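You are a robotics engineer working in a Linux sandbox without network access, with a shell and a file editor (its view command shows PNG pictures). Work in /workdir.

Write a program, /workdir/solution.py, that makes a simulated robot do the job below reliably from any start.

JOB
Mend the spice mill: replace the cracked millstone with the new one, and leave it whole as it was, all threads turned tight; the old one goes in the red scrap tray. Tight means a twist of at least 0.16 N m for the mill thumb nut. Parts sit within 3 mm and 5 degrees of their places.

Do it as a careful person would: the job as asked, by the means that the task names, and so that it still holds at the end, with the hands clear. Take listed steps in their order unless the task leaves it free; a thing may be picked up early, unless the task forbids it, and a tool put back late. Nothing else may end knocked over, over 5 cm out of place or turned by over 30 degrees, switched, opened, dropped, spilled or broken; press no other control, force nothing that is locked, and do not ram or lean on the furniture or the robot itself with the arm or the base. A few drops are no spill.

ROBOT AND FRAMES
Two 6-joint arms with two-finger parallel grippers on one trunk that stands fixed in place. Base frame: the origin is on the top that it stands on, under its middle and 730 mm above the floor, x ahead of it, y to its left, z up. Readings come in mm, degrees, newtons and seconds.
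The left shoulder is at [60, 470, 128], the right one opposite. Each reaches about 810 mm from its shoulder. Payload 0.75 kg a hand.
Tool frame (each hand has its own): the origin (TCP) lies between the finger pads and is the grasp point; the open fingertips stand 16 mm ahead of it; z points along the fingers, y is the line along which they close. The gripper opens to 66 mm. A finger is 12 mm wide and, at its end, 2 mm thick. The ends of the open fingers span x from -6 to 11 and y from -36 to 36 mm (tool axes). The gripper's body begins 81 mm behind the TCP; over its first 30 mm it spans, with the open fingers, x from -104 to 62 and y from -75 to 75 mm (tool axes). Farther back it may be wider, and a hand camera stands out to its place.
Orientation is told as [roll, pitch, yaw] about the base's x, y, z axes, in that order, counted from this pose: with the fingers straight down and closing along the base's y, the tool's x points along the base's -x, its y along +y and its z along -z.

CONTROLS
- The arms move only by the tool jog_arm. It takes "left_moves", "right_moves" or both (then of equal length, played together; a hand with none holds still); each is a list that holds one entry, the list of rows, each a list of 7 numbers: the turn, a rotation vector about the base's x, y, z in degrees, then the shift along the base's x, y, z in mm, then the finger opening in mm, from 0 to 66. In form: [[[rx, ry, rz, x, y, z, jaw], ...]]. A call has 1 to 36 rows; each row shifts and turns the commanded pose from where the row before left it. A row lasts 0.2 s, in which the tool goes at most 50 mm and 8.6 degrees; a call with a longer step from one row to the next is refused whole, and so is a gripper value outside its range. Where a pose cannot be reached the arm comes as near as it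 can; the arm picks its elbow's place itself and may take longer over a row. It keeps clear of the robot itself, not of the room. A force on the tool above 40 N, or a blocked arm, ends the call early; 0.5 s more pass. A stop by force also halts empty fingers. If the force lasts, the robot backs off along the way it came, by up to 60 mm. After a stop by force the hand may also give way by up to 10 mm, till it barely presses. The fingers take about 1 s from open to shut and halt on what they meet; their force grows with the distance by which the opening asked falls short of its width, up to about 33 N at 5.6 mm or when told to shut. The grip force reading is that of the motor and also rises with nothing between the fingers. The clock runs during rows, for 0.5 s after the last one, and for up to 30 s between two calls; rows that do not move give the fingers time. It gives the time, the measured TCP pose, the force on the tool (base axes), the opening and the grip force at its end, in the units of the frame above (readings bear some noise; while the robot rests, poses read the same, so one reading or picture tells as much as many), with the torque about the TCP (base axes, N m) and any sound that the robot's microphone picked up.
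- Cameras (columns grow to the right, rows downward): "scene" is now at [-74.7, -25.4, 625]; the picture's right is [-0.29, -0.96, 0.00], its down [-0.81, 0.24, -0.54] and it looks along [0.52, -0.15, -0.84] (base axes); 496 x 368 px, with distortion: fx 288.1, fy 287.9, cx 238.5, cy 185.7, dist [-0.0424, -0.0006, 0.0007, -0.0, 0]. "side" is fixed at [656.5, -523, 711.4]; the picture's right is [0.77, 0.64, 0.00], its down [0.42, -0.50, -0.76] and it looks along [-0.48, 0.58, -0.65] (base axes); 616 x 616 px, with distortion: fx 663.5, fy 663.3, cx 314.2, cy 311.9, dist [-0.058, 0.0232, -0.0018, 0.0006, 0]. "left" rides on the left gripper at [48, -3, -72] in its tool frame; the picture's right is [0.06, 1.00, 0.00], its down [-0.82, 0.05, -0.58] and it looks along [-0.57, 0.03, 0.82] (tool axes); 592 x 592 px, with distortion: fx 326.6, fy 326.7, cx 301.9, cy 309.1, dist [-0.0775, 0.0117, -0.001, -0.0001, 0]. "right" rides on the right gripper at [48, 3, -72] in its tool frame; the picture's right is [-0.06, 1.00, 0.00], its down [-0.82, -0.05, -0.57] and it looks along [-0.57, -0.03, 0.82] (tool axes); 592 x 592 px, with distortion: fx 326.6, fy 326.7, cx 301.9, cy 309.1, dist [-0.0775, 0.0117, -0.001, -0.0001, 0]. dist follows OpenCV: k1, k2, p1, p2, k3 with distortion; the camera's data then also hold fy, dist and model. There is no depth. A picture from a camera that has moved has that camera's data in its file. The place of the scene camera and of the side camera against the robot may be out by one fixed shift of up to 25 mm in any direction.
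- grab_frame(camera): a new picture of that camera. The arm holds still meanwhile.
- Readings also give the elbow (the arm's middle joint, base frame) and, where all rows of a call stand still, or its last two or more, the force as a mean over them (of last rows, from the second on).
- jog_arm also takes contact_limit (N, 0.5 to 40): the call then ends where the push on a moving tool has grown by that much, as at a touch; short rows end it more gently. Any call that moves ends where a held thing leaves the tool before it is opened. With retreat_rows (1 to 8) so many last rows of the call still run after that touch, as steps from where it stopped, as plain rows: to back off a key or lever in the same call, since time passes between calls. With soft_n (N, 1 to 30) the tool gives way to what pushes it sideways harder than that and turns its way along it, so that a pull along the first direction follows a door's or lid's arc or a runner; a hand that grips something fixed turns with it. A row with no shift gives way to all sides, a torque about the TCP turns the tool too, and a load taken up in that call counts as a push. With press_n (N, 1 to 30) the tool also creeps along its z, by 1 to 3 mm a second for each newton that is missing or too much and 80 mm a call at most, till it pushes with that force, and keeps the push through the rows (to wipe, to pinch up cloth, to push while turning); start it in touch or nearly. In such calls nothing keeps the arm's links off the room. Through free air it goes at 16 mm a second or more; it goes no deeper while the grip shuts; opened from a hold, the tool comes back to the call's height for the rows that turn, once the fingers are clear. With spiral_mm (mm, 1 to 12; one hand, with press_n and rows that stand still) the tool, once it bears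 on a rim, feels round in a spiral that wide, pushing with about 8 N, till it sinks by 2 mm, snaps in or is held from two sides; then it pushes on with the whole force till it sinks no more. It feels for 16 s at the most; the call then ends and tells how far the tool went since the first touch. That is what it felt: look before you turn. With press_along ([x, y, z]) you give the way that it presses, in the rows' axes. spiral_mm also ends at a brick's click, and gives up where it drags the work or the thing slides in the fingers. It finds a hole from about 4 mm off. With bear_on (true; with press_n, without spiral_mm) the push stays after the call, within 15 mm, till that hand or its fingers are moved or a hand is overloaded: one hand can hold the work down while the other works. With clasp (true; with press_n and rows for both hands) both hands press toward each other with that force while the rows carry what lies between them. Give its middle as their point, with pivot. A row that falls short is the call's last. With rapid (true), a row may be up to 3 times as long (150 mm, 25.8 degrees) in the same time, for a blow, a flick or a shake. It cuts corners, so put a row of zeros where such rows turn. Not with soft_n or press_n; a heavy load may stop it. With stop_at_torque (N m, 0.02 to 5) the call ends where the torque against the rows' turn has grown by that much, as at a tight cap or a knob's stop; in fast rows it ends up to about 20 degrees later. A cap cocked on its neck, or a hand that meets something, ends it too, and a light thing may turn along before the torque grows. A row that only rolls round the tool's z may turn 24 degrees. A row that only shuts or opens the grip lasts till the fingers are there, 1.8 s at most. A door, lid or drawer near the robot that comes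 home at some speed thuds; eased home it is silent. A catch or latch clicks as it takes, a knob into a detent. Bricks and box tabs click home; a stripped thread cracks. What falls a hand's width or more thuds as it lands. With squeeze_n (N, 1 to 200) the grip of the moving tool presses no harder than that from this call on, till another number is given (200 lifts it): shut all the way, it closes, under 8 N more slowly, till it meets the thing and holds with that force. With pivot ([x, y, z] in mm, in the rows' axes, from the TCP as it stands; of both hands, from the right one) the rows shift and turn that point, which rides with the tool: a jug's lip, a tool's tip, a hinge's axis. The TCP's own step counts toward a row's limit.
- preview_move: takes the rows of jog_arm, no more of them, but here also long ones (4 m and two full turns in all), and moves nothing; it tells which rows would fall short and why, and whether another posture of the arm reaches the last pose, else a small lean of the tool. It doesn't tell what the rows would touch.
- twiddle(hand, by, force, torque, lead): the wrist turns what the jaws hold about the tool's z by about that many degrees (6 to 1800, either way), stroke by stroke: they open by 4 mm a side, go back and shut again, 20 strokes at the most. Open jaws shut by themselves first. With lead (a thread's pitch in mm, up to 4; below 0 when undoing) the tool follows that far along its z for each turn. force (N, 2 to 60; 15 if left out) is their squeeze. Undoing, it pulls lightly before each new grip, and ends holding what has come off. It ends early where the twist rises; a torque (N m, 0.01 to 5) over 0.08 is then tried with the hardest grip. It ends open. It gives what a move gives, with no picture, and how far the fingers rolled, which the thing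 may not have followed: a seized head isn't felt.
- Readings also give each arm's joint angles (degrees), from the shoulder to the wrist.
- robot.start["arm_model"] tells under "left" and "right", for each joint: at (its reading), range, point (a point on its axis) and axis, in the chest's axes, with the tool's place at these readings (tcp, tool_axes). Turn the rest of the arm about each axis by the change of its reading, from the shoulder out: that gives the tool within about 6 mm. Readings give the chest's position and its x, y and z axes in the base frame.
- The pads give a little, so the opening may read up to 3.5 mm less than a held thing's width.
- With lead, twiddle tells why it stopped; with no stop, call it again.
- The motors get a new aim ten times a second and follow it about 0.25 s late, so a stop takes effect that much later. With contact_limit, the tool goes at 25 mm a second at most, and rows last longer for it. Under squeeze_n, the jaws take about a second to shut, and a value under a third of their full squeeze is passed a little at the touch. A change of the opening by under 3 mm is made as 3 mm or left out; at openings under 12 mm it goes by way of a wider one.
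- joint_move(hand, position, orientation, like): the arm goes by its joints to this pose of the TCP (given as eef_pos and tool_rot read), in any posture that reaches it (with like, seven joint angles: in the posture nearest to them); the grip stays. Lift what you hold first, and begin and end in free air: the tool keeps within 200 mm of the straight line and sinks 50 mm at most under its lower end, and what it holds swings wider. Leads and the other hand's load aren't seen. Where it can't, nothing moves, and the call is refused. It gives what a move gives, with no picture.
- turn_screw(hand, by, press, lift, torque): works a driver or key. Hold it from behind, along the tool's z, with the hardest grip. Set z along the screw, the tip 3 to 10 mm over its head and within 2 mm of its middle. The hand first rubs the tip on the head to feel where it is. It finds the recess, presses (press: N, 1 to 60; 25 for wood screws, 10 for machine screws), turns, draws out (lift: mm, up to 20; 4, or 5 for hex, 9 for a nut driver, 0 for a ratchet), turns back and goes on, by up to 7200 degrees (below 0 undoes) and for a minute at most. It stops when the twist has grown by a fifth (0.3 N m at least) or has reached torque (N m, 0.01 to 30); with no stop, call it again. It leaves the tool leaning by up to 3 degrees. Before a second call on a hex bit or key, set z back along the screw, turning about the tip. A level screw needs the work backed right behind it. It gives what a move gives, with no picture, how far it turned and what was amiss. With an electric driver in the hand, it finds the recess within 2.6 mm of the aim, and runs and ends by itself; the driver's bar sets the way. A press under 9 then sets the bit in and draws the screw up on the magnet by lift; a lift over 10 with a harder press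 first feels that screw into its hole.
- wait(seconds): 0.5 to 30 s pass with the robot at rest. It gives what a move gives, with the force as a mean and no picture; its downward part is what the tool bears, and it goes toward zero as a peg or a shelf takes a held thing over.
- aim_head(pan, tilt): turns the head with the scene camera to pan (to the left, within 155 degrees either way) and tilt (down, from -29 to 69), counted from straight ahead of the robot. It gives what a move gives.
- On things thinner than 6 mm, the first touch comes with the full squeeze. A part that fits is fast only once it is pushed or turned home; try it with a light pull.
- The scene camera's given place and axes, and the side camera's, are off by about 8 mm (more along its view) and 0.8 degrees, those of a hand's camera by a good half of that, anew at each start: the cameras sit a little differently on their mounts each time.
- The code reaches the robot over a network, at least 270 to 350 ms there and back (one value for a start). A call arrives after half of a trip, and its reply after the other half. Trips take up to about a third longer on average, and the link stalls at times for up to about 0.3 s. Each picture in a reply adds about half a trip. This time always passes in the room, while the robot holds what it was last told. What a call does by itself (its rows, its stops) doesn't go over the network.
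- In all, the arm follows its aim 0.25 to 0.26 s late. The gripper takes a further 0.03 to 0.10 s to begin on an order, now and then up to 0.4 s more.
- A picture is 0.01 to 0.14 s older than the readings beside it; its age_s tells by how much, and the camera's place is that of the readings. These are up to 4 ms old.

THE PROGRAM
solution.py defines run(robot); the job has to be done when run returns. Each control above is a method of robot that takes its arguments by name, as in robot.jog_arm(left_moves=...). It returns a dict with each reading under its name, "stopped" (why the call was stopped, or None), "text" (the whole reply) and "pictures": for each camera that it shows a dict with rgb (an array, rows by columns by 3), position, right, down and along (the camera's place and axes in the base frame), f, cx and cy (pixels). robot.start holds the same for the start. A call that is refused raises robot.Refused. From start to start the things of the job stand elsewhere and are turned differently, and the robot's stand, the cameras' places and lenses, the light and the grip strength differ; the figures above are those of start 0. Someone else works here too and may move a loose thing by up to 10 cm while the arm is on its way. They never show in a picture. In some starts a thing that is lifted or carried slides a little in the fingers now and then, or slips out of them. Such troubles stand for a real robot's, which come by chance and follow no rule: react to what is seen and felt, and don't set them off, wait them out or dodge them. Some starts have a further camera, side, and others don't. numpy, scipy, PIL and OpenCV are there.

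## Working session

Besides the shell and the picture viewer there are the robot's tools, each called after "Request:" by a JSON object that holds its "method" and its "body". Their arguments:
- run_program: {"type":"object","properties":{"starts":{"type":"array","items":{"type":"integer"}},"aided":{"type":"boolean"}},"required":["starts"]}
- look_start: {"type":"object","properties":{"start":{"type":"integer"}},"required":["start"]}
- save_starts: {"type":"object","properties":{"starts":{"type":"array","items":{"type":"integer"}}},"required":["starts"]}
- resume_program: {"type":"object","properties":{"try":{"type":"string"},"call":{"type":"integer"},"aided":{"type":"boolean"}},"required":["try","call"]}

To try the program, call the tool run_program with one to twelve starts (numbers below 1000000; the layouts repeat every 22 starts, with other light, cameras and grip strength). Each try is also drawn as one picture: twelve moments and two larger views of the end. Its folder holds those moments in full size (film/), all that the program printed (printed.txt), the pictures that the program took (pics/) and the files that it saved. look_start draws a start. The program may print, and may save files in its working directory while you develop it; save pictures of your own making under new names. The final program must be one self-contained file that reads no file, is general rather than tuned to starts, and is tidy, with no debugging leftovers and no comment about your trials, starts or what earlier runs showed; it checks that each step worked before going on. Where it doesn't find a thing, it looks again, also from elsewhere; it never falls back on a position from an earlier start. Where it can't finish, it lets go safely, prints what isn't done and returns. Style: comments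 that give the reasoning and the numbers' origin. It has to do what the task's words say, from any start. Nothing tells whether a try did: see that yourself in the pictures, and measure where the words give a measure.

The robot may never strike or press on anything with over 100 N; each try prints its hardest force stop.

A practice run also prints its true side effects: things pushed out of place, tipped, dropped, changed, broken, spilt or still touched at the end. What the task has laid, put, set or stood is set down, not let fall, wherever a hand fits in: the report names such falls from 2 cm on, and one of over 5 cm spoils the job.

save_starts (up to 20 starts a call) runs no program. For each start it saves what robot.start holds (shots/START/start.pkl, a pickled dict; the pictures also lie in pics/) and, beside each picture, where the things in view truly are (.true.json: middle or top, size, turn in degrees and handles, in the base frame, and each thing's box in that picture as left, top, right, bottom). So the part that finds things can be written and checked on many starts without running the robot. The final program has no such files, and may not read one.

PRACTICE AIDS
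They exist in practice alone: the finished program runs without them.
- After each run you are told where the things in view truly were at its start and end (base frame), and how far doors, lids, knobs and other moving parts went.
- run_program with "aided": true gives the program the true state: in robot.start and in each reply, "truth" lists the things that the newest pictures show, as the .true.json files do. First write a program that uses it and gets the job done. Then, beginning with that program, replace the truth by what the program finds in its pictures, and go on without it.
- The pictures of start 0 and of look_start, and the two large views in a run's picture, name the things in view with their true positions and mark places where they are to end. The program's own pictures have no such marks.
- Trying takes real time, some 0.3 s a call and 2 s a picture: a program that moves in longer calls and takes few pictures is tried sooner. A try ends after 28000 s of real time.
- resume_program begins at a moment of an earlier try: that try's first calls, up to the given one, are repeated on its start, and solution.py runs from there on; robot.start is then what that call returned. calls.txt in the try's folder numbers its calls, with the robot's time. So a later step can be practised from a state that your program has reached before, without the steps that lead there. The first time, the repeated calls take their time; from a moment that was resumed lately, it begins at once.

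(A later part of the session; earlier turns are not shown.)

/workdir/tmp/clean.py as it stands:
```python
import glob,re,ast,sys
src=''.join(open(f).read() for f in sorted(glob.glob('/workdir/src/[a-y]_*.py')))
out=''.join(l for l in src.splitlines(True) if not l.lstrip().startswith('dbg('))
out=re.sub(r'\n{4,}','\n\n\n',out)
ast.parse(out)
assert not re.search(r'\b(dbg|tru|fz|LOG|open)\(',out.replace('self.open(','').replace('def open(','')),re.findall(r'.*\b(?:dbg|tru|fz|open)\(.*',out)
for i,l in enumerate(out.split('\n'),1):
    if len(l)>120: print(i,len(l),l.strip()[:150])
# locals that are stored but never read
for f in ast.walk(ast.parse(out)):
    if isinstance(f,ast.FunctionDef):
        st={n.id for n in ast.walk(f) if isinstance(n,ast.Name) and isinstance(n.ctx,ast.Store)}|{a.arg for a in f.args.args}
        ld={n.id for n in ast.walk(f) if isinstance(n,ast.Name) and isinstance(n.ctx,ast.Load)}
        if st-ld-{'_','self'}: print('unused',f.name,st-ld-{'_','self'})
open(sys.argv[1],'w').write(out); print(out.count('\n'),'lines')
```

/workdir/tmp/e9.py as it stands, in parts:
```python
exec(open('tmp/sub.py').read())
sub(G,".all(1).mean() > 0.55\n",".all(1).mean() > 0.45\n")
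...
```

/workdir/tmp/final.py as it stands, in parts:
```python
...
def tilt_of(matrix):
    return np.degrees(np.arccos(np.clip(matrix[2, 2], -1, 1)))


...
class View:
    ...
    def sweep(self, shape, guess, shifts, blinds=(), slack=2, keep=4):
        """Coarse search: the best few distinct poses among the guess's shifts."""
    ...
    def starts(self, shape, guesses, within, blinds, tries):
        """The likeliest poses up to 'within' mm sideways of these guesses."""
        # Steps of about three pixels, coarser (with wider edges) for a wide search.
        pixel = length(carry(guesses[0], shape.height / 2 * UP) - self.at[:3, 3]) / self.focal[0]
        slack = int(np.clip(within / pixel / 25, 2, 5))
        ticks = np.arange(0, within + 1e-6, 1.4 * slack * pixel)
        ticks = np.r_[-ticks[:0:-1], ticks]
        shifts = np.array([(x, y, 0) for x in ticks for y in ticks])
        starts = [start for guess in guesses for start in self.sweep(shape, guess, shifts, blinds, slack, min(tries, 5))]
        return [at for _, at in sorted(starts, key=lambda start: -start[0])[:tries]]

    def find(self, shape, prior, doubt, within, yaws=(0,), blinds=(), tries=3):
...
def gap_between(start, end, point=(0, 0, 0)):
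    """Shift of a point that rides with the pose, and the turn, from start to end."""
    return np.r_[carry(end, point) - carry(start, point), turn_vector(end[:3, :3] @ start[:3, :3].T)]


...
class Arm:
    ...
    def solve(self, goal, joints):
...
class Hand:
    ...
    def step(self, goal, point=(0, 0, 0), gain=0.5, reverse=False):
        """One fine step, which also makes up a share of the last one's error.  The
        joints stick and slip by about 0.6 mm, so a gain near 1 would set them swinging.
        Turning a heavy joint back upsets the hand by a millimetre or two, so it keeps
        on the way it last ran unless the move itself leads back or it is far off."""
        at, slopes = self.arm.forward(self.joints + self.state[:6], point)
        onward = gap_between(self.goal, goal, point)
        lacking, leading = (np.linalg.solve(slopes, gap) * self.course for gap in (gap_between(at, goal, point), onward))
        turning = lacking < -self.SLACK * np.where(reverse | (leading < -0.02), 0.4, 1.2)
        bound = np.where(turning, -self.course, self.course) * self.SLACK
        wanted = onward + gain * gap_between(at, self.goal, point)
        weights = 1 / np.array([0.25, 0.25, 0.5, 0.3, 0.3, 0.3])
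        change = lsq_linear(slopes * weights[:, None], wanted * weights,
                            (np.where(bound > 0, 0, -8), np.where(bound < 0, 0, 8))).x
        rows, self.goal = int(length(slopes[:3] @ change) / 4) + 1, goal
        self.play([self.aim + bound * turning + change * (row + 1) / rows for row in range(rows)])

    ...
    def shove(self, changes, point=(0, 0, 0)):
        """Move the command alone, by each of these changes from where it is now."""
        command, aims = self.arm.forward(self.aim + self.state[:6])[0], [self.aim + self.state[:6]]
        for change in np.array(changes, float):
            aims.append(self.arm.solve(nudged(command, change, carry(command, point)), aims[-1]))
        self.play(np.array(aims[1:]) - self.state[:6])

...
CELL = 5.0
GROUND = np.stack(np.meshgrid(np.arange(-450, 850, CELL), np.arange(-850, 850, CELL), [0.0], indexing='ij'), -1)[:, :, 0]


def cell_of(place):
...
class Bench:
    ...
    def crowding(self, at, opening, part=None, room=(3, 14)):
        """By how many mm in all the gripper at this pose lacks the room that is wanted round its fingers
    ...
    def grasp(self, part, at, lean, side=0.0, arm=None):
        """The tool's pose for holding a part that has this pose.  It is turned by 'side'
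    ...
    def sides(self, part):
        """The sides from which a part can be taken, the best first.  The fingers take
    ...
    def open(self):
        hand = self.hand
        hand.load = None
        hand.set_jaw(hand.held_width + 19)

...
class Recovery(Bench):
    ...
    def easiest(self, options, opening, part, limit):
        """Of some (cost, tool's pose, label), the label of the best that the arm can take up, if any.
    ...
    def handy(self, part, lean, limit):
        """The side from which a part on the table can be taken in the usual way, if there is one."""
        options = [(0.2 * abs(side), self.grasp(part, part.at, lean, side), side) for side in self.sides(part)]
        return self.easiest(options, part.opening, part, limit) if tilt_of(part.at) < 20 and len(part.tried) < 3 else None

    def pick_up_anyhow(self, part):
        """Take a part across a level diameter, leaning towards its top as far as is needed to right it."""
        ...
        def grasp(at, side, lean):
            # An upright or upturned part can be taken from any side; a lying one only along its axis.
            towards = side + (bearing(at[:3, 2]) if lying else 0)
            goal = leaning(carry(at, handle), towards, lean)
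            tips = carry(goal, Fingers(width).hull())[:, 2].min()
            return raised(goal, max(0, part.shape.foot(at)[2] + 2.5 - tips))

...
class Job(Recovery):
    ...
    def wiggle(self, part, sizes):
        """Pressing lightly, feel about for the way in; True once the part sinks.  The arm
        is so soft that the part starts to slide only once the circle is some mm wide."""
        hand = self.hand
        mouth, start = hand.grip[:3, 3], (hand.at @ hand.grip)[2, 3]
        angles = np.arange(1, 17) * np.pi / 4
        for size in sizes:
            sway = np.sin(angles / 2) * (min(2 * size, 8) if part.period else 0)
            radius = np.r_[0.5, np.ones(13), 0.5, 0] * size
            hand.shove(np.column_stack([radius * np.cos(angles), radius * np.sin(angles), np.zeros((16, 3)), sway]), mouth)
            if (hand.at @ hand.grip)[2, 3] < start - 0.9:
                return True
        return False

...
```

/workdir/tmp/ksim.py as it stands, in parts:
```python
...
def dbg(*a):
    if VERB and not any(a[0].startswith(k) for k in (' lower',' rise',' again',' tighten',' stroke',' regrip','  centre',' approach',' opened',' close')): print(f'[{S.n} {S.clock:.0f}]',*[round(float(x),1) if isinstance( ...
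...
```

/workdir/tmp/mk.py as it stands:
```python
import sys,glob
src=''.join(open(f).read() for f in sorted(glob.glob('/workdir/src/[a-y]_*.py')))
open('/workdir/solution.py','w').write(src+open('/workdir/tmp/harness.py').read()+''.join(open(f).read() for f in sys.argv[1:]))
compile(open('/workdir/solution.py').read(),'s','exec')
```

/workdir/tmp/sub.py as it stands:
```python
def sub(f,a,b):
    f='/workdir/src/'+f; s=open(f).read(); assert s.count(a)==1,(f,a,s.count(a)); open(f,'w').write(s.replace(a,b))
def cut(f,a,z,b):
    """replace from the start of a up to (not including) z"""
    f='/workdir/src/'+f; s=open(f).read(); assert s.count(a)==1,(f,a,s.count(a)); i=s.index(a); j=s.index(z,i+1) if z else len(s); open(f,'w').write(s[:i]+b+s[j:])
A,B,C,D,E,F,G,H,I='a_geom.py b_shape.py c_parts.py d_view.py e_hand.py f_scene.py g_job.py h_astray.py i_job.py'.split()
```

```bash
cd /workdir; python3 - <<'EOF'
exec(open('tmp/sub.py').read())
sub(D,"""        starts = [start for guess in guesses for start in self.sweep(shape, guess, shifts, blinds, slack, min(tries, 5))]
""","""        starts = [start for guess in guesses
                  for start in self.sweep(shape, guess, shifts, blinds, slack, min(tries, 5))]
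""")
sub(E,"""        lacking, leading = (np.linalg.solve(slopes, gap) * self.course for gap in (gap_between(at, goal, point), onward))
""","""        lacking, leading = (np.linalg.solve(slopes, gap) * self.course
                            for gap in (gap_between(at, goal, point), onward))
""")
sub(F,"""GROUND = np.stack(np.meshgrid(np.arange(-450, 850, CELL), np.arange(-850, 850, CELL), [0.0], indexing='ij'), -1)[:, :, 0]
""","""GROUND = np.stack(np.meshgrid(np.arange(-450, 850, CELL), np.arange(-850, 850, CELL), [0.0],
                              indexing='ij'), -1)[:, :, 0]
""")
sub(H,"""        options = [(0.2 * abs(side), self.grasp(part, part.at, lean, side), side) for side in self.sides(part)]
        dbg(' handy', part.name, tilt_of(part.at), len(part.tried), lean, self.crowding(options[0][1], part.opening, part))
        return self.easiest(options, part.opening, part, limit) if tilt_of(part.at) < 20 and len(part.tried) < 3 else None
""","""        dbg(' handy', part.name, tilt_of(part.at), len(part.tried), lean)
        if tilt_of(part.at) >= 20 or len(part.tried) >= 3:
            return None
        options = [(0.2 * abs(side), self.grasp(part, part.at, lean, side), side) for side in self.sides(part)]
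        return self.easiest(options, part.opening, part, limit)
""")
sub(I,"""            hand.shove(np.column_stack([radius * np.cos(angles), radius * np.sin(angles), np.zeros((16, 3)), sway]), mouth)
""","""            circle = np.column_stack([radius * np.cos(angles), radius * np.sin(angles), np.zeros((16, 3)), sway])
            hand.shove(circle, mouth)
""")
EOF
python3 tmp/clean.py tmp/final.py; python3 tmp/mk.py; python3 tmp/names.py; cd tmp; (timeout 400 python3 ksim.py all 3,7,11 2>&1 | tail -12) & (timeout 400 python3 ksim.py slip 4,8,21 2>&1 | tail -8); wait
```

```text
unused edges {'eye'}
unused edges {'eye'}
unused edges {'eye'}
2122 lines
undefined set()
attrs set()
unused set()
4 L4 ok 1470s  ['slip lstone [206. 137.] 0 @400'] ['held thing left tool']
8 L8 ok 1510s   
21 L1 ok 1473s  ['slip sleeve [151.  36.] 0 @283'] ['held thing left tool']
3 L3 ok 1922s {'fingers/mill hood': (-11, 338), 'fingers/board': (-7, 340)} ['slip mb nut [106.  80.] 0 @107', 'slip l hood [ 175. -136.] 180 @301', 'slip l hood [ 200. -132.] 90 @402', 'move l hood [ -42. -165.] @729'] ['held thing left tool x3', 'mill hood has moved']
7 L7 ok 1403s  ['move lstone [ -14. -181.] @378'] ['new millstone has moved']
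11 L11 ok 1435s  ['move sleeve [-203.  189.] @456'] ['drive sleeve has moved']
```

```bash
cd /workdir; rm -rf tmp/src_v7; cp -r src tmp/src_v7; df -h /workdir | tail -1
```

```text
/dev/vda        252G  6.2G   75G   8% /
```

Request:
{"method": "run_program", "body": {"starts": [46,47,48,49,50,51,52,53,54,55,56,57]}}

```text
start 46: the program ran to its end; ended at 1511 s after 846 calls; force stops 0; side effects: none; picture: runs/028_start46/film.png
truly, at the start (base frame, mm): spice mill base middle [151.0, 31.0, 82.0], turned 96.0 degrees; new millstone middle [29.0, -231.0, 27.0], turned 168.0 degrees; drive sleeve middle [151.0, 32.0, 118.0], turned 96.0 degrees; mill hood middle [151.0, 31.0, 68.0], turned 96.0 degrees; mill hopper middle [151.0, 31.0, 110.0], turned 96.0 degrees; mill crank middle [147.0, 65.0, 157.0], turned 97.0 degrees; mill thumb nut middle [151.0, 31.0, 161.0], turned 96.0 degrees; scrap top [176.0, 236.0, 4.0], turned 121.0 degrees; red scrap tray middle [176.0, 236.0, 15.0], turned 121.0 degrees; millstone board middle [129.0, -238.0, 5.0], turned 57.0 degrees
truly, at the end (base frame, mm): spice mill base middle [151.0, 32.0, 82.0], turned 96.0 degrees; new millstone middle [150.0, 32.0, 73.0], turned 159.0 degrees; drive sleeve middle [150.0, 32.0, 118.0], turned 96.0 degrees; mill hood middle [150.0, 34.0, 68.0], turned 96.0 degrees; mill hopper middle [149.0, 34.0, 110.0], turned 97.0 degrees; mill crank middle [147.0, 64.0, 157.0], turned 95.0 degrees; mill thumb nut middle [151.0, 33.0, 161.0], turned -86.0 degrees; cracked millstone middle [175.0, 236.0, 25.0], turned 105.0 degrees; scrap top [176.0, 236.0, 4.0], turned 121.0 degrees
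The mill is mended.

start 47: the program ran to its end; ended at 1473 s after 851 calls; force stops 0; side effects: none; picture: runs/028_start47/film.png
truly, at the start (base frame, mm): spice mill base middle [170.0, -5.0, 82.0], turned 70.0 degrees; new millstone middle [101.0, -271.0, 26.0], turned 33.0 degrees; drive sleeve middle [170.0, -5.0, 118.0], turned 70.0 degrees; mill hood middle [170.0, -5.0, 68.0], turned 70.0 degrees; mill hopper middle [170.0, -5.0, 110.0], turned 70.0 degrees; mill crank middle [181.0, 26.0, 157.0], turned 70.0 degrees; mill thumb nut middle [170.0, -5.0, 161.0], turned 70.0 degrees; cracked millstone middle [170.0, -5.0, 73.0], turned 70.0 degrees; scrap top [131.0, 218.0, 4.0], turned 119.0 degrees; red scrap tray middle [131.0, 218.0, 15.0], turned 119.0 degrees; millstone board middle [105.0, -170.0, 5.0], turned 90.0 degrees
truly, at the end (base frame, mm): spice mill base middle [169.0, -5.0, 82.0], turned 70.0 degrees; new millstone middle [169.0, -5.0, 73.0], turned 11.0 degrees; drive sleeve middle [169.0, -5.0, 118.0], turned 71.0 degrees; mill hood middle [170.0, -3.0, 68.0], turned 70.0 degrees; mill hopper middle [170.0, -3.0, 110.0], turned 65.0 degrees; mill crank middle [180.0, 26.0, 157.0], turned 70.0 degrees; mill thumb nut middle [169.0, -5.0, 161.0], turned -106.0 degrees; cracked millstone middle [134.0, 218.0, 25.0], turned 73.0 degrees; scrap top [131.0, 218.0, 4.0], turned 119.0 degrees
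truly, parts that move: larder carton back bottom flap turns from 90 (shut) to 0 (open) degrees: 0 at the start, 0 to 0 on the way, 0 at the end; larder carton back wall turns from 90 (shut) to 0 (open) degrees: 178 at the start, 178 to 178 on the way, 178 at the end; larder carton left wall turns from 90 (shut) to 0 (open) degrees: 2 at the start, 2 to 2 on the way, 2 at the end; larder carton front bottom flap turns from 90 (shut) to 0 (open) degrees: 0 at the start, 0 to 0 on the way, 0 at the end; larder carton left bottom flap turns from 90 (shut) to 0 (open) degrees: 0 at the start, 0 to 0 on the way, 0 at the end
The mill is mended.

start 48: the program ran to its end; ended at 1623 s after 945 calls; force stops 0; side effects: none; picture: runs/028_start48/film.png
truly, at the start (base frame, mm): spice mill base middle [154.0, 3.0, 82.0], turned -116.0 degrees; new millstone middle [195.0, 282.0, 31.0], turned 170.0 degrees; drive sleeve middle [154.0, 3.0, 118.0], turned -116.0 degrees; mill hood middle [154.0, 3.0, 68.0], turned -116.0 degrees; mill hopper middle [154.0, 3.0, 110.0], turned -116.0 degrees; mill crank middle [140.0, -27.0, 157.0], turned -116.0 degrees; mill thumb nut middle [154.0, 3.0, 161.0], turned -116.0 degrees; cracked millstone middle [154.0, 3.0, 73.0], turned -116.0 degrees; scrap top [84.0, -222.0, 4.0], turned -61.0 degrees; leaflet middle [466.0, -46.0, 133.0], turned -103.0 degrees; red scrap tray middle [84.0, -222.0, 15.0], turned -61.0 degrees; millstone board middle [148.0, 260.0, 5.0], turned -95.0 degrees
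truly, at the end (base frame, mm): spice mill base middle [154.0, 2.0, 82.0], turned -116.0 degrees; new millstone middle [154.0, 2.0, 73.0], turned 125.0 degrees; drive sleeve middle [154.0, 2.0, 118.0], turned -116.0 degrees; mill hood middle [153.0, 2.0, 68.0], turned -113.0 degrees; mill hopper middle [153.0, 2.0, 110.0], turned -105.0 degrees; mill crank middle [139.0, -27.0, 157.0], turned -117.0 degrees; mill thumb nut middle [154.0, 2.0, 161.0], turned 165.0 degrees; cracked millstone middle [84.0, -222.0, 25.0], turned -106.0 degrees; scrap top [84.0, -222.0, 4.0], turned -61.0 degrees
Trouble: the mill crank has slipped
Trouble: stopped in row 3 (left hand): the held thing left the tool; the commanded pose is now the measured one
Trouble: stopped in row 20 (right hand): the held thing left the tool; the commanded pose is now the measured one
The mill is mended.

start 49: the program ran to its end; ended at 1426 s after 829 calls; force stops 0; side effects: none; picture: runs/028_start49/film.png
truly, at the start (base frame, mm): spice mill base middle [176.0, -47.0, 82.0], turned 97.0 degrees; new millstone middle [197.0, -257.0, 31.0], turned 36.0 degrees; drive sleeve middle [176.0, -47.0, 118.0], turned 97.0 degrees; mill hood middle [176.0, -47.0, 68.0], turned 97.0 degrees; mill hopper middle [176.0, -47.0, 110.0], turned 97.0 degrees; mill crank middle [171.0, -14.0, 157.0], turned 98.0 degrees; mill thumb nut middle [176.0, -47.0, 161.0], turned 97.0 degrees; cracked millstone middle [176.0, -47.0, 73.0], turned 97.0 degrees; scrap top [152.0, 193.0, 4.0], turned 62.0 degrees; millstone board middle [153.0, -234.0, 5.0], turned 88.0 degrees; red scrap tray middle [152.0, 193.0, 15.0], turned 62.0 degrees
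truly, at the end (base frame, mm): spice mill base middle [175.0, -48.0, 82.0], turned 97.0 degrees; new millstone middle [175.0, -49.0, 73.0], turned 40.0 degrees; drive sleeve middle [175.0, -49.0, 118.0], turned 99.0 degrees; mill hood middle [174.0, -49.0, 68.0], turned 97.0 degrees; mill hopper middle [174.0, -50.0, 110.0], turned 92.0 degrees; mill crank middle [171.0, -16.0, 157.0], turned 97.0 degrees; mill thumb nut middle [175.0, -48.0, 161.0], turned -77.0 degrees; cracked millstone middle [152.0, 194.0, 25.0], turned 102.0 degrees; scrap top [152.0, 193.0, 4.0], turned 62.0 degrees
Trouble: the mill hopper has moved
The mill is mended.

start 50: the program ran to its end; ended at 1436 s after 835 calls; force stops 0; side effects: none; picture: runs/028_start50/film.png
truly, at the start (base frame, mm): spice mill base middle [172.0, -20.0, 82.0], turned -121.0 degrees; new millstone middle [229.0, 189.0, 27.0], turned -12.0 degrees; drive sleeve middle [172.0, -21.0, 118.0], turned -121.0 degrees; mill hood middle [172.0, -20.0, 68.0], turned -121.0 degrees; mill hopper middle [172.0, -20.0, 110.0], turned -121.0 degrees; mill crank middle [155.0, -49.0, 157.0], turned -121.0 degrees; mill thumb nut middle [172.0, -20.0, 161.0], turned -121.0 degrees; cracked millstone middle [172.0, -20.0, 73.0], turned -121.0 degrees; scrap top [125.0, -231.0, 4.0], turned -105.0 degrees; red scrap tray middle [125.0, -231.0, 15.0], turned -105.0 degrees; leaflet middle [477.0, -9.0, 133.0], turned -98.0 degrees; millstone board middle [151.0, 228.0, 5.0], turned -105.0 degrees
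truly, at the end (base frame, mm): spice mill base middle [172.0, -20.0, 82.0], turned -121.0 degrees; new millstone middle [172.0, -20.0, 73.0], turned -1.0 degrees; drive sleeve middle [173.0, -20.0, 118.0], turned -121.0 degrees; mill hood middle [172.0, -19.0, 68.0], turned -122.0 degrees; mill hopper middle [172.0, -18.0, 110.0], turned -119.0 degrees; mill crank middle [155.0, -47.0, 157.0], turned -122.0 degrees; mill thumb nut middle [172.0, -20.0, 161.0], turned 53.0 degrees; cracked millstone middle [126.0, -231.0, 25.0], turned -114.0 degrees; scrap top [125.0, -231.0, 4.0], turned -105.0 degrees
The mill is mended.

start 51: the program ran to its end; ended at 1395 s after 825 calls; force stops 0; side effects: none; picture: runs/028_start51/film.png
truly, at the start (base frame, mm): spice mill base middle [190.0, -61.0, 82.0], turned 101.0 degrees; new millstone middle [15.0, -233.0, 26.0], turned -27.0 degrees; drive sleeve middle [190.0, -61.0, 118.0], turned 101.0 degrees; mill hood middle [190.0, -61.0, 68.0], turned 101.0 degrees; mill hopper middle [190.0, -61.0, 110.0], turned 101.0 degrees; mill crank middle [184.0, -28.0, 157.0], turned 101.0 degrees; mill thumb nut middle [190.0, -61.0, 161.0], turned 101.0 degrees; cracked millstone middle [190.0, -61.0, 73.0], turned 101.0 degrees; scrap top [145.0, 159.0, 4.0], turned 76.0 degrees; red scrap tray middle [145.0, 159.0, 15.0], turned 76.0 degrees; millstone board middle [109.0, -268.0, 5.0], turned 85.0 degrees
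truly, at the end (base frame, mm): spice mill base middle [191.0, -63.0, 82.0], turned 100.0 degrees; new millstone middle [191.0, -63.0, 73.0], turned -79.0 degrees; drive sleeve middle [191.0, -63.0, 118.0], turned 100.0 degrees; mill hood middle [190.0, -64.0, 68.0], turned 101.0 degrees; mill hopper middle [191.0, -63.0, 110.0], turned 102.0 degrees; mill crank middle [186.0, -31.0, 157.0], turned 99.0 degrees; mill thumb nut middle [191.0, -63.0, 161.0], turned -78.0 degrees; cracked millstone middle [144.0, 160.0, 25.0], turned 103.0 degrees; scrap top [145.0, 159.0, 4.0], turned 76.0 degrees
The mill is mended.

start 52: the program ran to its end; ended at 1764 s after 1006 calls; force stops 0; side effects: none; picture: runs/028_start52/film.png
truly, at the start (base frame, mm): spice mill base middle [131.0, -19.0, 82.0], turned -92.0 degrees; new millstone middle [111.0, 209.0, 31.0], turned 39.0 degrees; drive sleeve middle [131.0, -20.0, 118.0], turned -92.0 degrees; mill hood middle [131.0, -19.0, 68.0], turned -92.0 degrees; mill hopper middle [131.0, -19.0, 110.0], turned -92.0 degrees; mill crank middle [130.0, -53.0, 157.0], turned -91.0 degrees; mill thumb nut middle [131.0, -19.0, 161.0], turned -92.0 degrees; cracked millstone middle [131.0, -19.0, 73.0], turned -92.0 degrees; scrap top [161.0, -228.0, 4.0], turned -109.0 degrees; red scrap tray middle [161.0, -228.0, 15.0], turned -109.0 degrees; millstone board middle [105.0, 262.0, 5.0], turned -112.0 degrees
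truly, at the end (base frame, mm): spice mill base middle [131.0, -17.0, 82.0], turned -92.0 degrees; new millstone middle [131.0, -17.0, 73.0], turned 28.0 degrees; drive sleeve middle [131.0, -17.0, 118.0], turned -91.0 degrees; mill hood middle [130.0, -18.0, 68.0], turned -90.0 degrees; mill hopper middle [131.0, -17.0, 110.0], turned -88.0 degrees; mill crank middle [130.0, -50.0, 157.0], turned -92.0 degrees; mill thumb nut middle [131.0, -17.0, 161.0], turned 72.0 degrees; cracked millstone middle [159.0, -229.0, 25.0], turned -101.0 degrees; scrap top [161.0, -228.0, 4.0], turned -109.0 degrees
Trouble: the mill hood has moved
Trouble: the mill crank does not sit in its place
The mill is mended.

start 53: the program ran to its end; ended at 1671 s after 959 calls; force stops 0; side effects: none; picture: runs/028_start53/film.png
truly, at the start (base frame, mm): spice mill base middle [153.0, -42.0, 82.0], turned -83.0 degrees; new millstone middle [207.0, 309.0, 29.0], turned 144.0 degrees; drive sleeve middle [153.0, -42.0, 118.0], turned -83.0 degrees; mill hood middle [153.0, -42.0, 68.0], turned -83.0 degrees; mill hopper middle [153.0, -42.0, 110.0], turned -83.0 degrees; mill crank middle [157.0, -75.0, 157.0], turned -83.0 degrees; mill thumb nut middle [153.0, -42.0, 161.0], turned -83.0 degrees; cracked millstone middle [153.0, -42.0, 73.0], turned -83.0 degrees; scrap top [53.0, -223.0, 4.0], turned -93.0 degrees; red scrap tray middle [53.0, -223.0, 15.0], turned -93.0 degrees; leaflet middle [490.0, -43.0, 133.0], turned -107.0 degrees; millstone board middle [127.0, 260.0, 5.0], turned -105.0 degrees
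truly, at the end (base frame, mm): spice mill base middle [153.0, -41.0, 82.0], turned -83.0 degrees; new millstone middle [153.0, -41.0, 73.0], turned 94.0 degrees; drive sleeve middle [153.0, -41.0, 118.0], turned -84.0 degrees; mill hood middle [153.0, -40.0, 68.0], turned -89.0 degrees; mill hopper middle [153.0, -40.0, 110.0], turned -84.0 degrees; mill crank middle [157.0, -73.0, 157.0], turned -85.0 degrees; mill thumb nut middle [153.0, -41.0, 161.0], turned 91.0 degrees; cracked millstone middle [56.0, -224.0, 25.0], turned -71.0 degrees; scrap top [53.0, -223.0, 4.0], turned -93.0 degrees
Trouble: the mill crank has moved
Trouble: the arm does not reach there
Trouble: the mill crank lies awkwardly
The mill is mended.

start 54: the program ran to its end; ended at 1544 s after 881 calls; force stops 0; side effects: none; picture: runs/028_start54/film.png
truly, at the start (base frame, mm): spice mill base middle [171.0, -23.0, 82.0], turned -91.0 degrees; new millstone middle [201.0, 196.0, 28.0], turned -94.0 degrees; drive sleeve middle [171.0, -23.0, 118.0], turned -91.0 degrees; mill hood middle [171.0, -23.0, 68.0], turned -91.0 degrees; mill hopper middle [171.0, -23.0, 110.0], turned -91.0 degrees; mill crank middle [170.0, -56.0, 157.0], turned -91.0 degrees; mill thumb nut middle [171.0, -23.0, 161.0], turned -91.0 degrees; cracked millstone middle [171.0, -23.0, 73.0], turned -91.0 degrees; scrap top [92.0, -226.0, 4.0], turned -106.0 degrees; leaflet middle [472.0, -80.0, 133.0], turned -73.0 degrees; red scrap tray middle [92.0, -226.0, 15.0], turned -106.0 degrees
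truly, at the end (base frame, mm): spice mill base middle [170.0, -23.0, 82.0], turned -91.0 degrees; new millstone middle [170.0, -23.0, 73.0], turned -91.0 degrees; drive sleeve middle [171.0, -23.0, 118.0], turned -91.0 degrees; mill hood middle [170.0, -25.0, 68.0], turned -91.0 degrees; mill hopper middle [170.0, -25.0, 110.0], turned -90.0 degrees; mill crank middle [169.0, -56.0, 157.0], turned -92.0 degrees; mill thumb nut middle [170.0, -23.0, 161.0], turned 107.0 degrees; cracked millstone middle [93.0, -227.0, 25.0], turned -93.0 degrees; scrap top [92.0, -226.0, 4.0], turned -106.0 degrees
Trouble: stopped in row 6 (left hand): the held thing left the tool; the commanded pose is now the measured one
Trouble: the mill crank is not in the hand
The mill is mended.

start 55: the program ran to its end; ended at 1446 s after 833 calls; force stops 0; side effects: none; picture: runs/028_start55/film.png
truly, at the start (base frame, mm): spice mill base middle [176.0, -13.0, 82.0], turned 102.0 degrees; new millstone middle [27.0, -199.0, 31.0], turned -59.0 degrees; drive sleeve middle [176.0, -13.0, 118.0], turned 102.0 degrees; mill hood middle [176.0, -13.0, 68.0], turned 102.0 degrees; mill hopper middle [176.0, -13.0, 110.0], turned 102.0 degrees; mill crank middle [170.0, 19.0, 157.0], turned 102.0 degrees; mill thumb nut middle [176.0, -13.0, 161.0], turned 102.0 degrees; cracked millstone middle [176.0, -13.0, 73.0], turned 102.0 degrees; scrap top [124.0, 192.0, 4.0], turned 51.0 degrees; red scrap tray middle [124.0, 192.0, 15.0], turned 51.0 degrees; millstone board middle [39.0, -246.0, 5.0], turned 67.0 degrees
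truly, at the end (base frame, mm): spice mill base middle [176.0, -13.0, 82.0], turned 102.0 degrees; new millstone middle [175.0, -14.0, 73.0], turned -77.0 degrees; drive sleeve middle [175.0, -14.0, 118.0], turned 106.0 degrees; mill hood middle [174.0, -13.0, 68.0], turned 102.0 degrees; mill hopper middle [174.0, -13.0, 110.0], turned 104.0 degrees; mill crank middle [167.0, 18.0, 157.0], turned 105.0 degrees; mill thumb nut middle [176.0, -13.0, 161.0], turned -77.0 degrees; cracked millstone middle [123.0, 191.0, 25.0], turned 100.0 degrees; scrap top [124.0, 192.0, 4.0], turned 51.0 degrees
The mill is mended.

start 56: the program ran to its end; ended at 1418 s after 848 calls; force stops 0; side effects: none; picture: runs/028_start56/film.png
truly, at the start (base frame, mm): spice mill base middle [237.0, -47.0, 82.0], turned 96.0 degrees; new millstone middle [133.0, -265.0, 31.0], turned 153.0 degrees; drive sleeve middle [237.0, -46.0, 118.0], turned 96.0 degrees; mill hood middle [237.0, -47.0, 68.0], turned 96.0 degrees; mill hopper middle [237.0, -47.0, 110.0], turned 96.0 degrees; mill crank middle [233.0, -14.0, 157.0], turned 97.0 degrees; mill thumb nut middle [237.0, -47.0, 161.0], turned 96.0 degrees; cracked millstone middle [237.0, -47.0, 73.0], turned 96.0 degrees; scrap top [190.0, 202.0, 4.0], turned 119.0 degrees; red scrap tray middle [190.0, 202.0, 15.0], turned 119.0 degrees; millstone board middle [175.0, -246.0, 5.0], turned 57.0 degrees
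truly, at the end (base frame, mm): spice mill base middle [237.0, -48.0, 82.0], turned 95.0 degrees; new millstone middle [237.0, -48.0, 73.0], turned 156.0 degrees; drive sleeve middle [237.0, -48.0, 118.0], turned 96.0 degrees; mill hood middle [238.0, -49.0, 68.0], turned 96.0 degrees; mill hopper middle [238.0, -49.0, 110.0], turned 113.0 degrees; mill crank middle [234.0, -16.0, 157.0], turned 95.0 degrees; mill thumb nut middle [237.0, -48.0, 161.0], turned -91.0 degrees; cracked millstone middle [188.0, 204.0, 25.0], turned 102.0 degrees; scrap top [190.0, 202.0, 4.0], turned 119.0 degrees; millstone board middle [175.0, -246.0, 5.0], turned 57.0 degrees
The mill is mended.

start 57: the program ran to its end; ended at 2131 s after 1193 calls; force stops 0; side effects: none; picture: runs/028_start57/film.png
truly, at the start (base frame, mm): spice mill base middle [362.0, -104.0, 82.0], turned 38.0 degrees; new millstone middle [87.0, -178.0, 31.0], turned -50.0 degrees; drive sleeve middle [362.0, -104.0, 118.0], turned 38.0 degrees; mill hood middle [362.0, -104.0, 68.0], turned 38.0 degrees; mill hopper middle [362.0, -104.0, 110.0], turned 38.0 degrees; mill crank middle [388.0, -83.0, 157.0], turned 38.0 degrees; mill thumb nut middle [362.0, -104.0, 161.0], turned 38.0 degrees; cracked millstone middle [362.0, -104.0, 73.0], turned 38.0 degrees; scrap top [526.0, 108.0, 4.0], turned 43.0 degrees; leaflet middle [157.0, 266.0, 133.0], turned 34.0 degrees; millstone board middle [140.0, -133.0, 5.0], turned 69.0 degrees; red scrap tray middle [526.0, 108.0, 15.0], turned 43.0 degrees
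truly, at the end (base frame, mm): spice mill base middle [360.0, -106.0, 82.0], turned 38.0 degrees; new millstone middle [360.0, -107.0, 73.0], turned -82.0 degrees; drive sleeve middle [360.0, -107.0, 118.0], turned 38.0 degrees; mill hood middle [359.0, -107.0, 68.0], turned 38.0 degrees; mill hopper middle [360.0, -107.0, 110.0], turned 38.0 degrees; mill crank middle [386.0, -87.0, 157.0], turned 37.0 degrees; mill thumb nut middle [360.0, -106.0, 161.0], turned 49.0 degrees; cracked millstone middle [517.0, 86.0, 25.0], turned 36.0 degrees; scrap top [526.0, 108.0, 4.0], turned 43.0 degrees; leaflet middle [157.0, 266.0, 133.0], turned 34.0 degrees
Trouble: the nut has not taken the thread
Trouble: stopped in row 9 (right hand): the held thing left the tool; the commanded pose is now the measured one
Trouble: the fingers have met something
Trouble: stopped in row 6 (right hand): the held thing left the tool; the commanded pose is now the measured one
Trouble: the fingers have met something
Trouble: stopped in row 14 (right hand): the held thing left the tool; the commanded pose is now the measured one
The mill is mended.
```

```bash
cd /workdir; ls runs | tail -13; diff -r src tmp/src_v7 && echo "src unchanged"; for r in runs/028_*; do echo "== $r"; grep -E "TROUBLE|SOUND|WALL|STOPPED" $r/out.txt | cut -c1-190; done
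```

```text
027_start45
028_start46
028_start47
028_start48
028_start49
028_start50
028_start51
028_start52
028_start53
028_start54
028_start55
028_start56
028_start57
src unchanged
== runs/028_start46
[846 1511s] WALL 6543.78 in calls 6402.06 cpu 143.86
== runs/028_start47
[851 1473s] WALL 6517.08 in calls 6392.52 cpu 126.11
== runs/028_start48
[122 291s] TROUBLE the mill crank has slipped 
[234 475s] STOPPED stopped in row 3 (left hand): the held thing left the tool; the commanded pose is now the measured one
[234 475s] TROUBLE stopped in row 3 (left hand): the held thing left the tool; the commanded pose is now the measured one 
[791 1312s] STOPPED stopped in row 20 (right hand): the held thing left the tool; the commanded pose is now the measured one
[791 1312s] TROUBLE stopped in row 20 (right hand): the held thing left the tool; the commanded pose is now the measured one 
[945 1623s] WALL 7169.52 in calls 7007.87 cpu 157.68
== runs/028_start49
[592 1001s] TROUBLE the mill hopper has moved 
[829 1425s] WALL 6298.39 in calls 6176.86 cpu 119.77
== runs/028_start50
[835 1436s] WALL 6306.75 in calls 6157.43 cpu 147.81
== runs/028_start51
[825 1395s] WALL 6212.65 in calls 6088.42 cpu 124.07
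== runs/028_start52
[546 978s] TROUBLE the mill hood has moved 
[753 1300s] TROUBLE the mill crank does not sit in its place 
[1006 1764s] WALL 8046.61 in calls 7794.53 cpu 253.02
== runs/028_start53
[685 1150s] TROUBLE the mill crank has moved 
[701 1178s] TROUBLE the arm does not reach there 
[711 1189s] TROUBLE the mill crank lies awkwardly 
[959 1671s] WALL 7209.77 in calls 7004.57 cpu 205.72
== runs/028_start54
[404 725s] STOPPED stopped in row 6 (left hand): the held thing left the tool; the commanded pose is now the measured one
[404 725s] TROUBLE stopped in row 6 (left hand): the held thing left the tool; the commanded pose is now the measured one 
[696 1163s] TROUBLE the mill crank is not in the hand 
[881 1544s] WALL 6618.9 in calls 6438.31 cpu 179.76
== runs/028_start55
[833 1446s] WALL 6240.83 in calls 6119.04 cpu 123.57
== runs/028_start56
[848 1418s] WALL 6331.98 in calls 6198.66 cpu 131.18
== runs/028_start57
[817 1370s] TROUBLE the nut has not taken the thread 
[865 1446s] STOPPED stopped in row 9 (right hand): the held thing left the tool; the commanded pose is now the measured one
[865 1446s] TROUBLE stopped in row 9 (right hand): the held thing left the tool; the commanded pose is now the measured one 
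[893 1500s] TROUBLE the fingers have met something 
[929 1575s] STOPPED stopped in row 6 (right hand): the held thing left the tool; the commanded pose is now the measured one
[929 1575s] TROUBLE stopped in row 6 (right hand): the held thing left the tool; the commanded pose is now the measured one 
[958 1634s] TROUBLE the fingers have met something 
[1051 1826s] STOPPED stopped in row 14 (right hand): the held thing left the tool; the commanded pose is now the measured one
[1051 1826s] SOUND ['heard: thud']
[1051 1826s] TROUBLE stopped in row 14 (right hand): the held thing left the tool; the commanded pose is now the measured one 
[1193 2130s] WALL 9079.53 in calls 8858.06 cpu 218.88
```

```bash
cd /workdir; for r in runs/028_*; do echo "== $r"; grep -E " tighten" $r/out.txt | awk '{printf "%s ", $6}' | tr -s ' '; echo; grep -E " started| NUT" $r/out.txt | cut -c1-120; done
```

```text
== runs/028_start46
-0.05 -0.11 -0.1 -0.08 -0.04 -0.07 -0.05 -0.05 -0.04 -0.02 -0.06 -0.04 -0.05 -0.04 -0.12 -0.29 -0.3 -0.32 -0.37 
[753 1303s]  started -0.06 [0 2 5] [ -0.2  -0.  158.7] 1.13 
[842 1495s]  NUT [ -0.    0.  152.8] 0.62
== runs/028_start47
-0.04 -0.04 -0.01 -0.04 -0.04 -0.07 -0.05 -0.06 -0.08 -0.03 -0.07 -0.03 -0.03 -0.05 -0.13 -0.15 -0.16 -0.23 -0.27 -0.29 -0.27 -0.33 
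[763 1280s]  started -0.05 [ 0 -3  5] [ -0.3  -0.6 158.8] 1.17 
[847 1459s]  NUT [ -0.1  -0.5 153.1] 0.36
== runs/028_start48
-0.04 -0.1 -0.08 -0.09 -0.1 -0.05 -0.04 -0.05 -0.03 -0.1 -0.08 -0.02 -0.05 -0.05 -0.16 -0.24 -0.24 -0.28 -0.28 -0.34 -0.3 -0.35 
[790 1305s]  started 0.01 [ 0 -4 -3] [ -4.2   4.2 164.2] 3.92 
[848 1421s]  started -0.03 [1 3 9] [ -0.6  -0.6 157.9] 1.93 
[941 1608s]  NUT [  0.2  -0.  152.3] 1.59
== runs/028_start49
-0.02 -0.07 -0.08 -0.03 -0.08 -0.02 -0.05 -0.03 -0.04 -0.05 -0.01 -0.04 -0.03 -0.03 -0.12 -0.13 -0.22 -0.19 -0.26 -0.26 -0.34 
[743 1234s]  started -0.05 [ 0 -4  0] [  0.4   0.3 158.5] 1.6 
[825 1410s]  NUT [  0.4   0.8 152.8] 0.06
== runs/028_start50
-0.06 -0.07 -0.08 -0.05 -0.07 -0.08 -0.04 -0.04 -0.03 -0.06 -0.06 -0.06 -0.02 -0.05 -0.19 -0.26 -0.23 -0.32 
[755 1256s]  started -0.03 [1 1 7] [ -1.9  -1.  158.8] 1.36 
[831 1423s]  NUT [ -1.1  -0.8 152.9] 1.1
== runs/028_start51
-0.02 -0.07 -0.05 -0.06 -0.07 -0.05 -0.06 -0.06 -0.07 -0.05 -0.04 -0.06 -0.04 -0.03 -0.13 -0.15 -0.23 -0.23 -0.28 -0.29 -0.36 
[741 1209s]  started -0.04 [ 0 -1  7] [  0.4   0.4 158.7] 0.96 
[821 1381s]  NUT [  0.    0.3 153.2] 0.93
== runs/028_start52
-0.03 -0.06 -0.02 -0.05 -0.05 -0.06 -0.06 -0.02 -0.06 -0.05 -0.04 -0.06 -0.06 -0.1 -0.06 -0.21 -0.26 -0.27 -0.29 -0.3 
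[920 1572s]  started -0.03 [ 1 -8 -3] [ -0.4  -0.1 158.3] 2.23 
[1002 1748s]  NUT [ -0.7   0.1 153.1] 1.77
== runs/028_start53
-0.03 -0.04 -0.05 -0.08 -0.04 -0.04 -0.01 -0.03 -0.06 -0.05 -0.07 -0.01 -0.01 -0.08 -0.28 -0.33 
[877 1486s]  started -0.03 [0 0 3] [ -0.2  -0.4 158.7] 1.48 
[955 1657s]  NUT [ -0.1  -0.5 153.2] 0.51
== runs/028_start54
-0.03 -0.06 -0.04 -0.05 -0.08 -0.01 -0.04 -0.04 -0.06 -0.03 -0.04 -0.0 -0.03 -0.06 -0.1 -0.3 
[802 1362s]  started -0.01 [1 1 6] [  0.5  -0.1 158.9] 1.54 
[877 1530s]  NUT [  0.5  -0.1 153.1] 0.39
== runs/028_start55
-0.02 -0.04 -0.03 -0.04 -0.04 -0.06 -0.05 -0.06 -0.04 -0.04 -0.05 -0.06 -0.05 -0.03 -0.07 -0.27 -0.25 -0.29 
[749 1257s]  started -0.04 [ 0 -2  6] [  1.7  -1.2 159.2] 2.08 
[829 1432s]  NUT [  1.6  -0.7 153.1] 0.12
== runs/028_start56
-0.02 -0.03 -0.05 -0.03 -0.02 -0.03 -0.0 -0.05 -0.02 -0.07 -0.04 -0.07 -0.01 -0.06 -0.02 -0.15 -0.16 -0.28 
[761 1229s]  started -0.05 [3 3 0] [  1.2  -1.7 159.4] 1.67 
[844 1405s]  NUT [  0.5  -1.  153.7] 0.81
== runs/028_start57
-0.02 -0.03 -0.06 -0.04 -0.04 -0.03 -0.04 -0.03 -0.06 -0.1 -0.04 -0.05 0.01 -0.03 -0.03 -0.1 -0.17 -0.23 -0.25 -0.25 -0.27 -0.31 
[816 1362s]  started -0.01 [2 4 1] [ -0.3   1.4 162.9] 4.22 
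[1104 1926s]  started -0.02 [1 1 1] [ -0.1   0.5 158.6] 2.14 
[1189 2116s]  NUT [  0.3   0.7 153.1] 1.6
```

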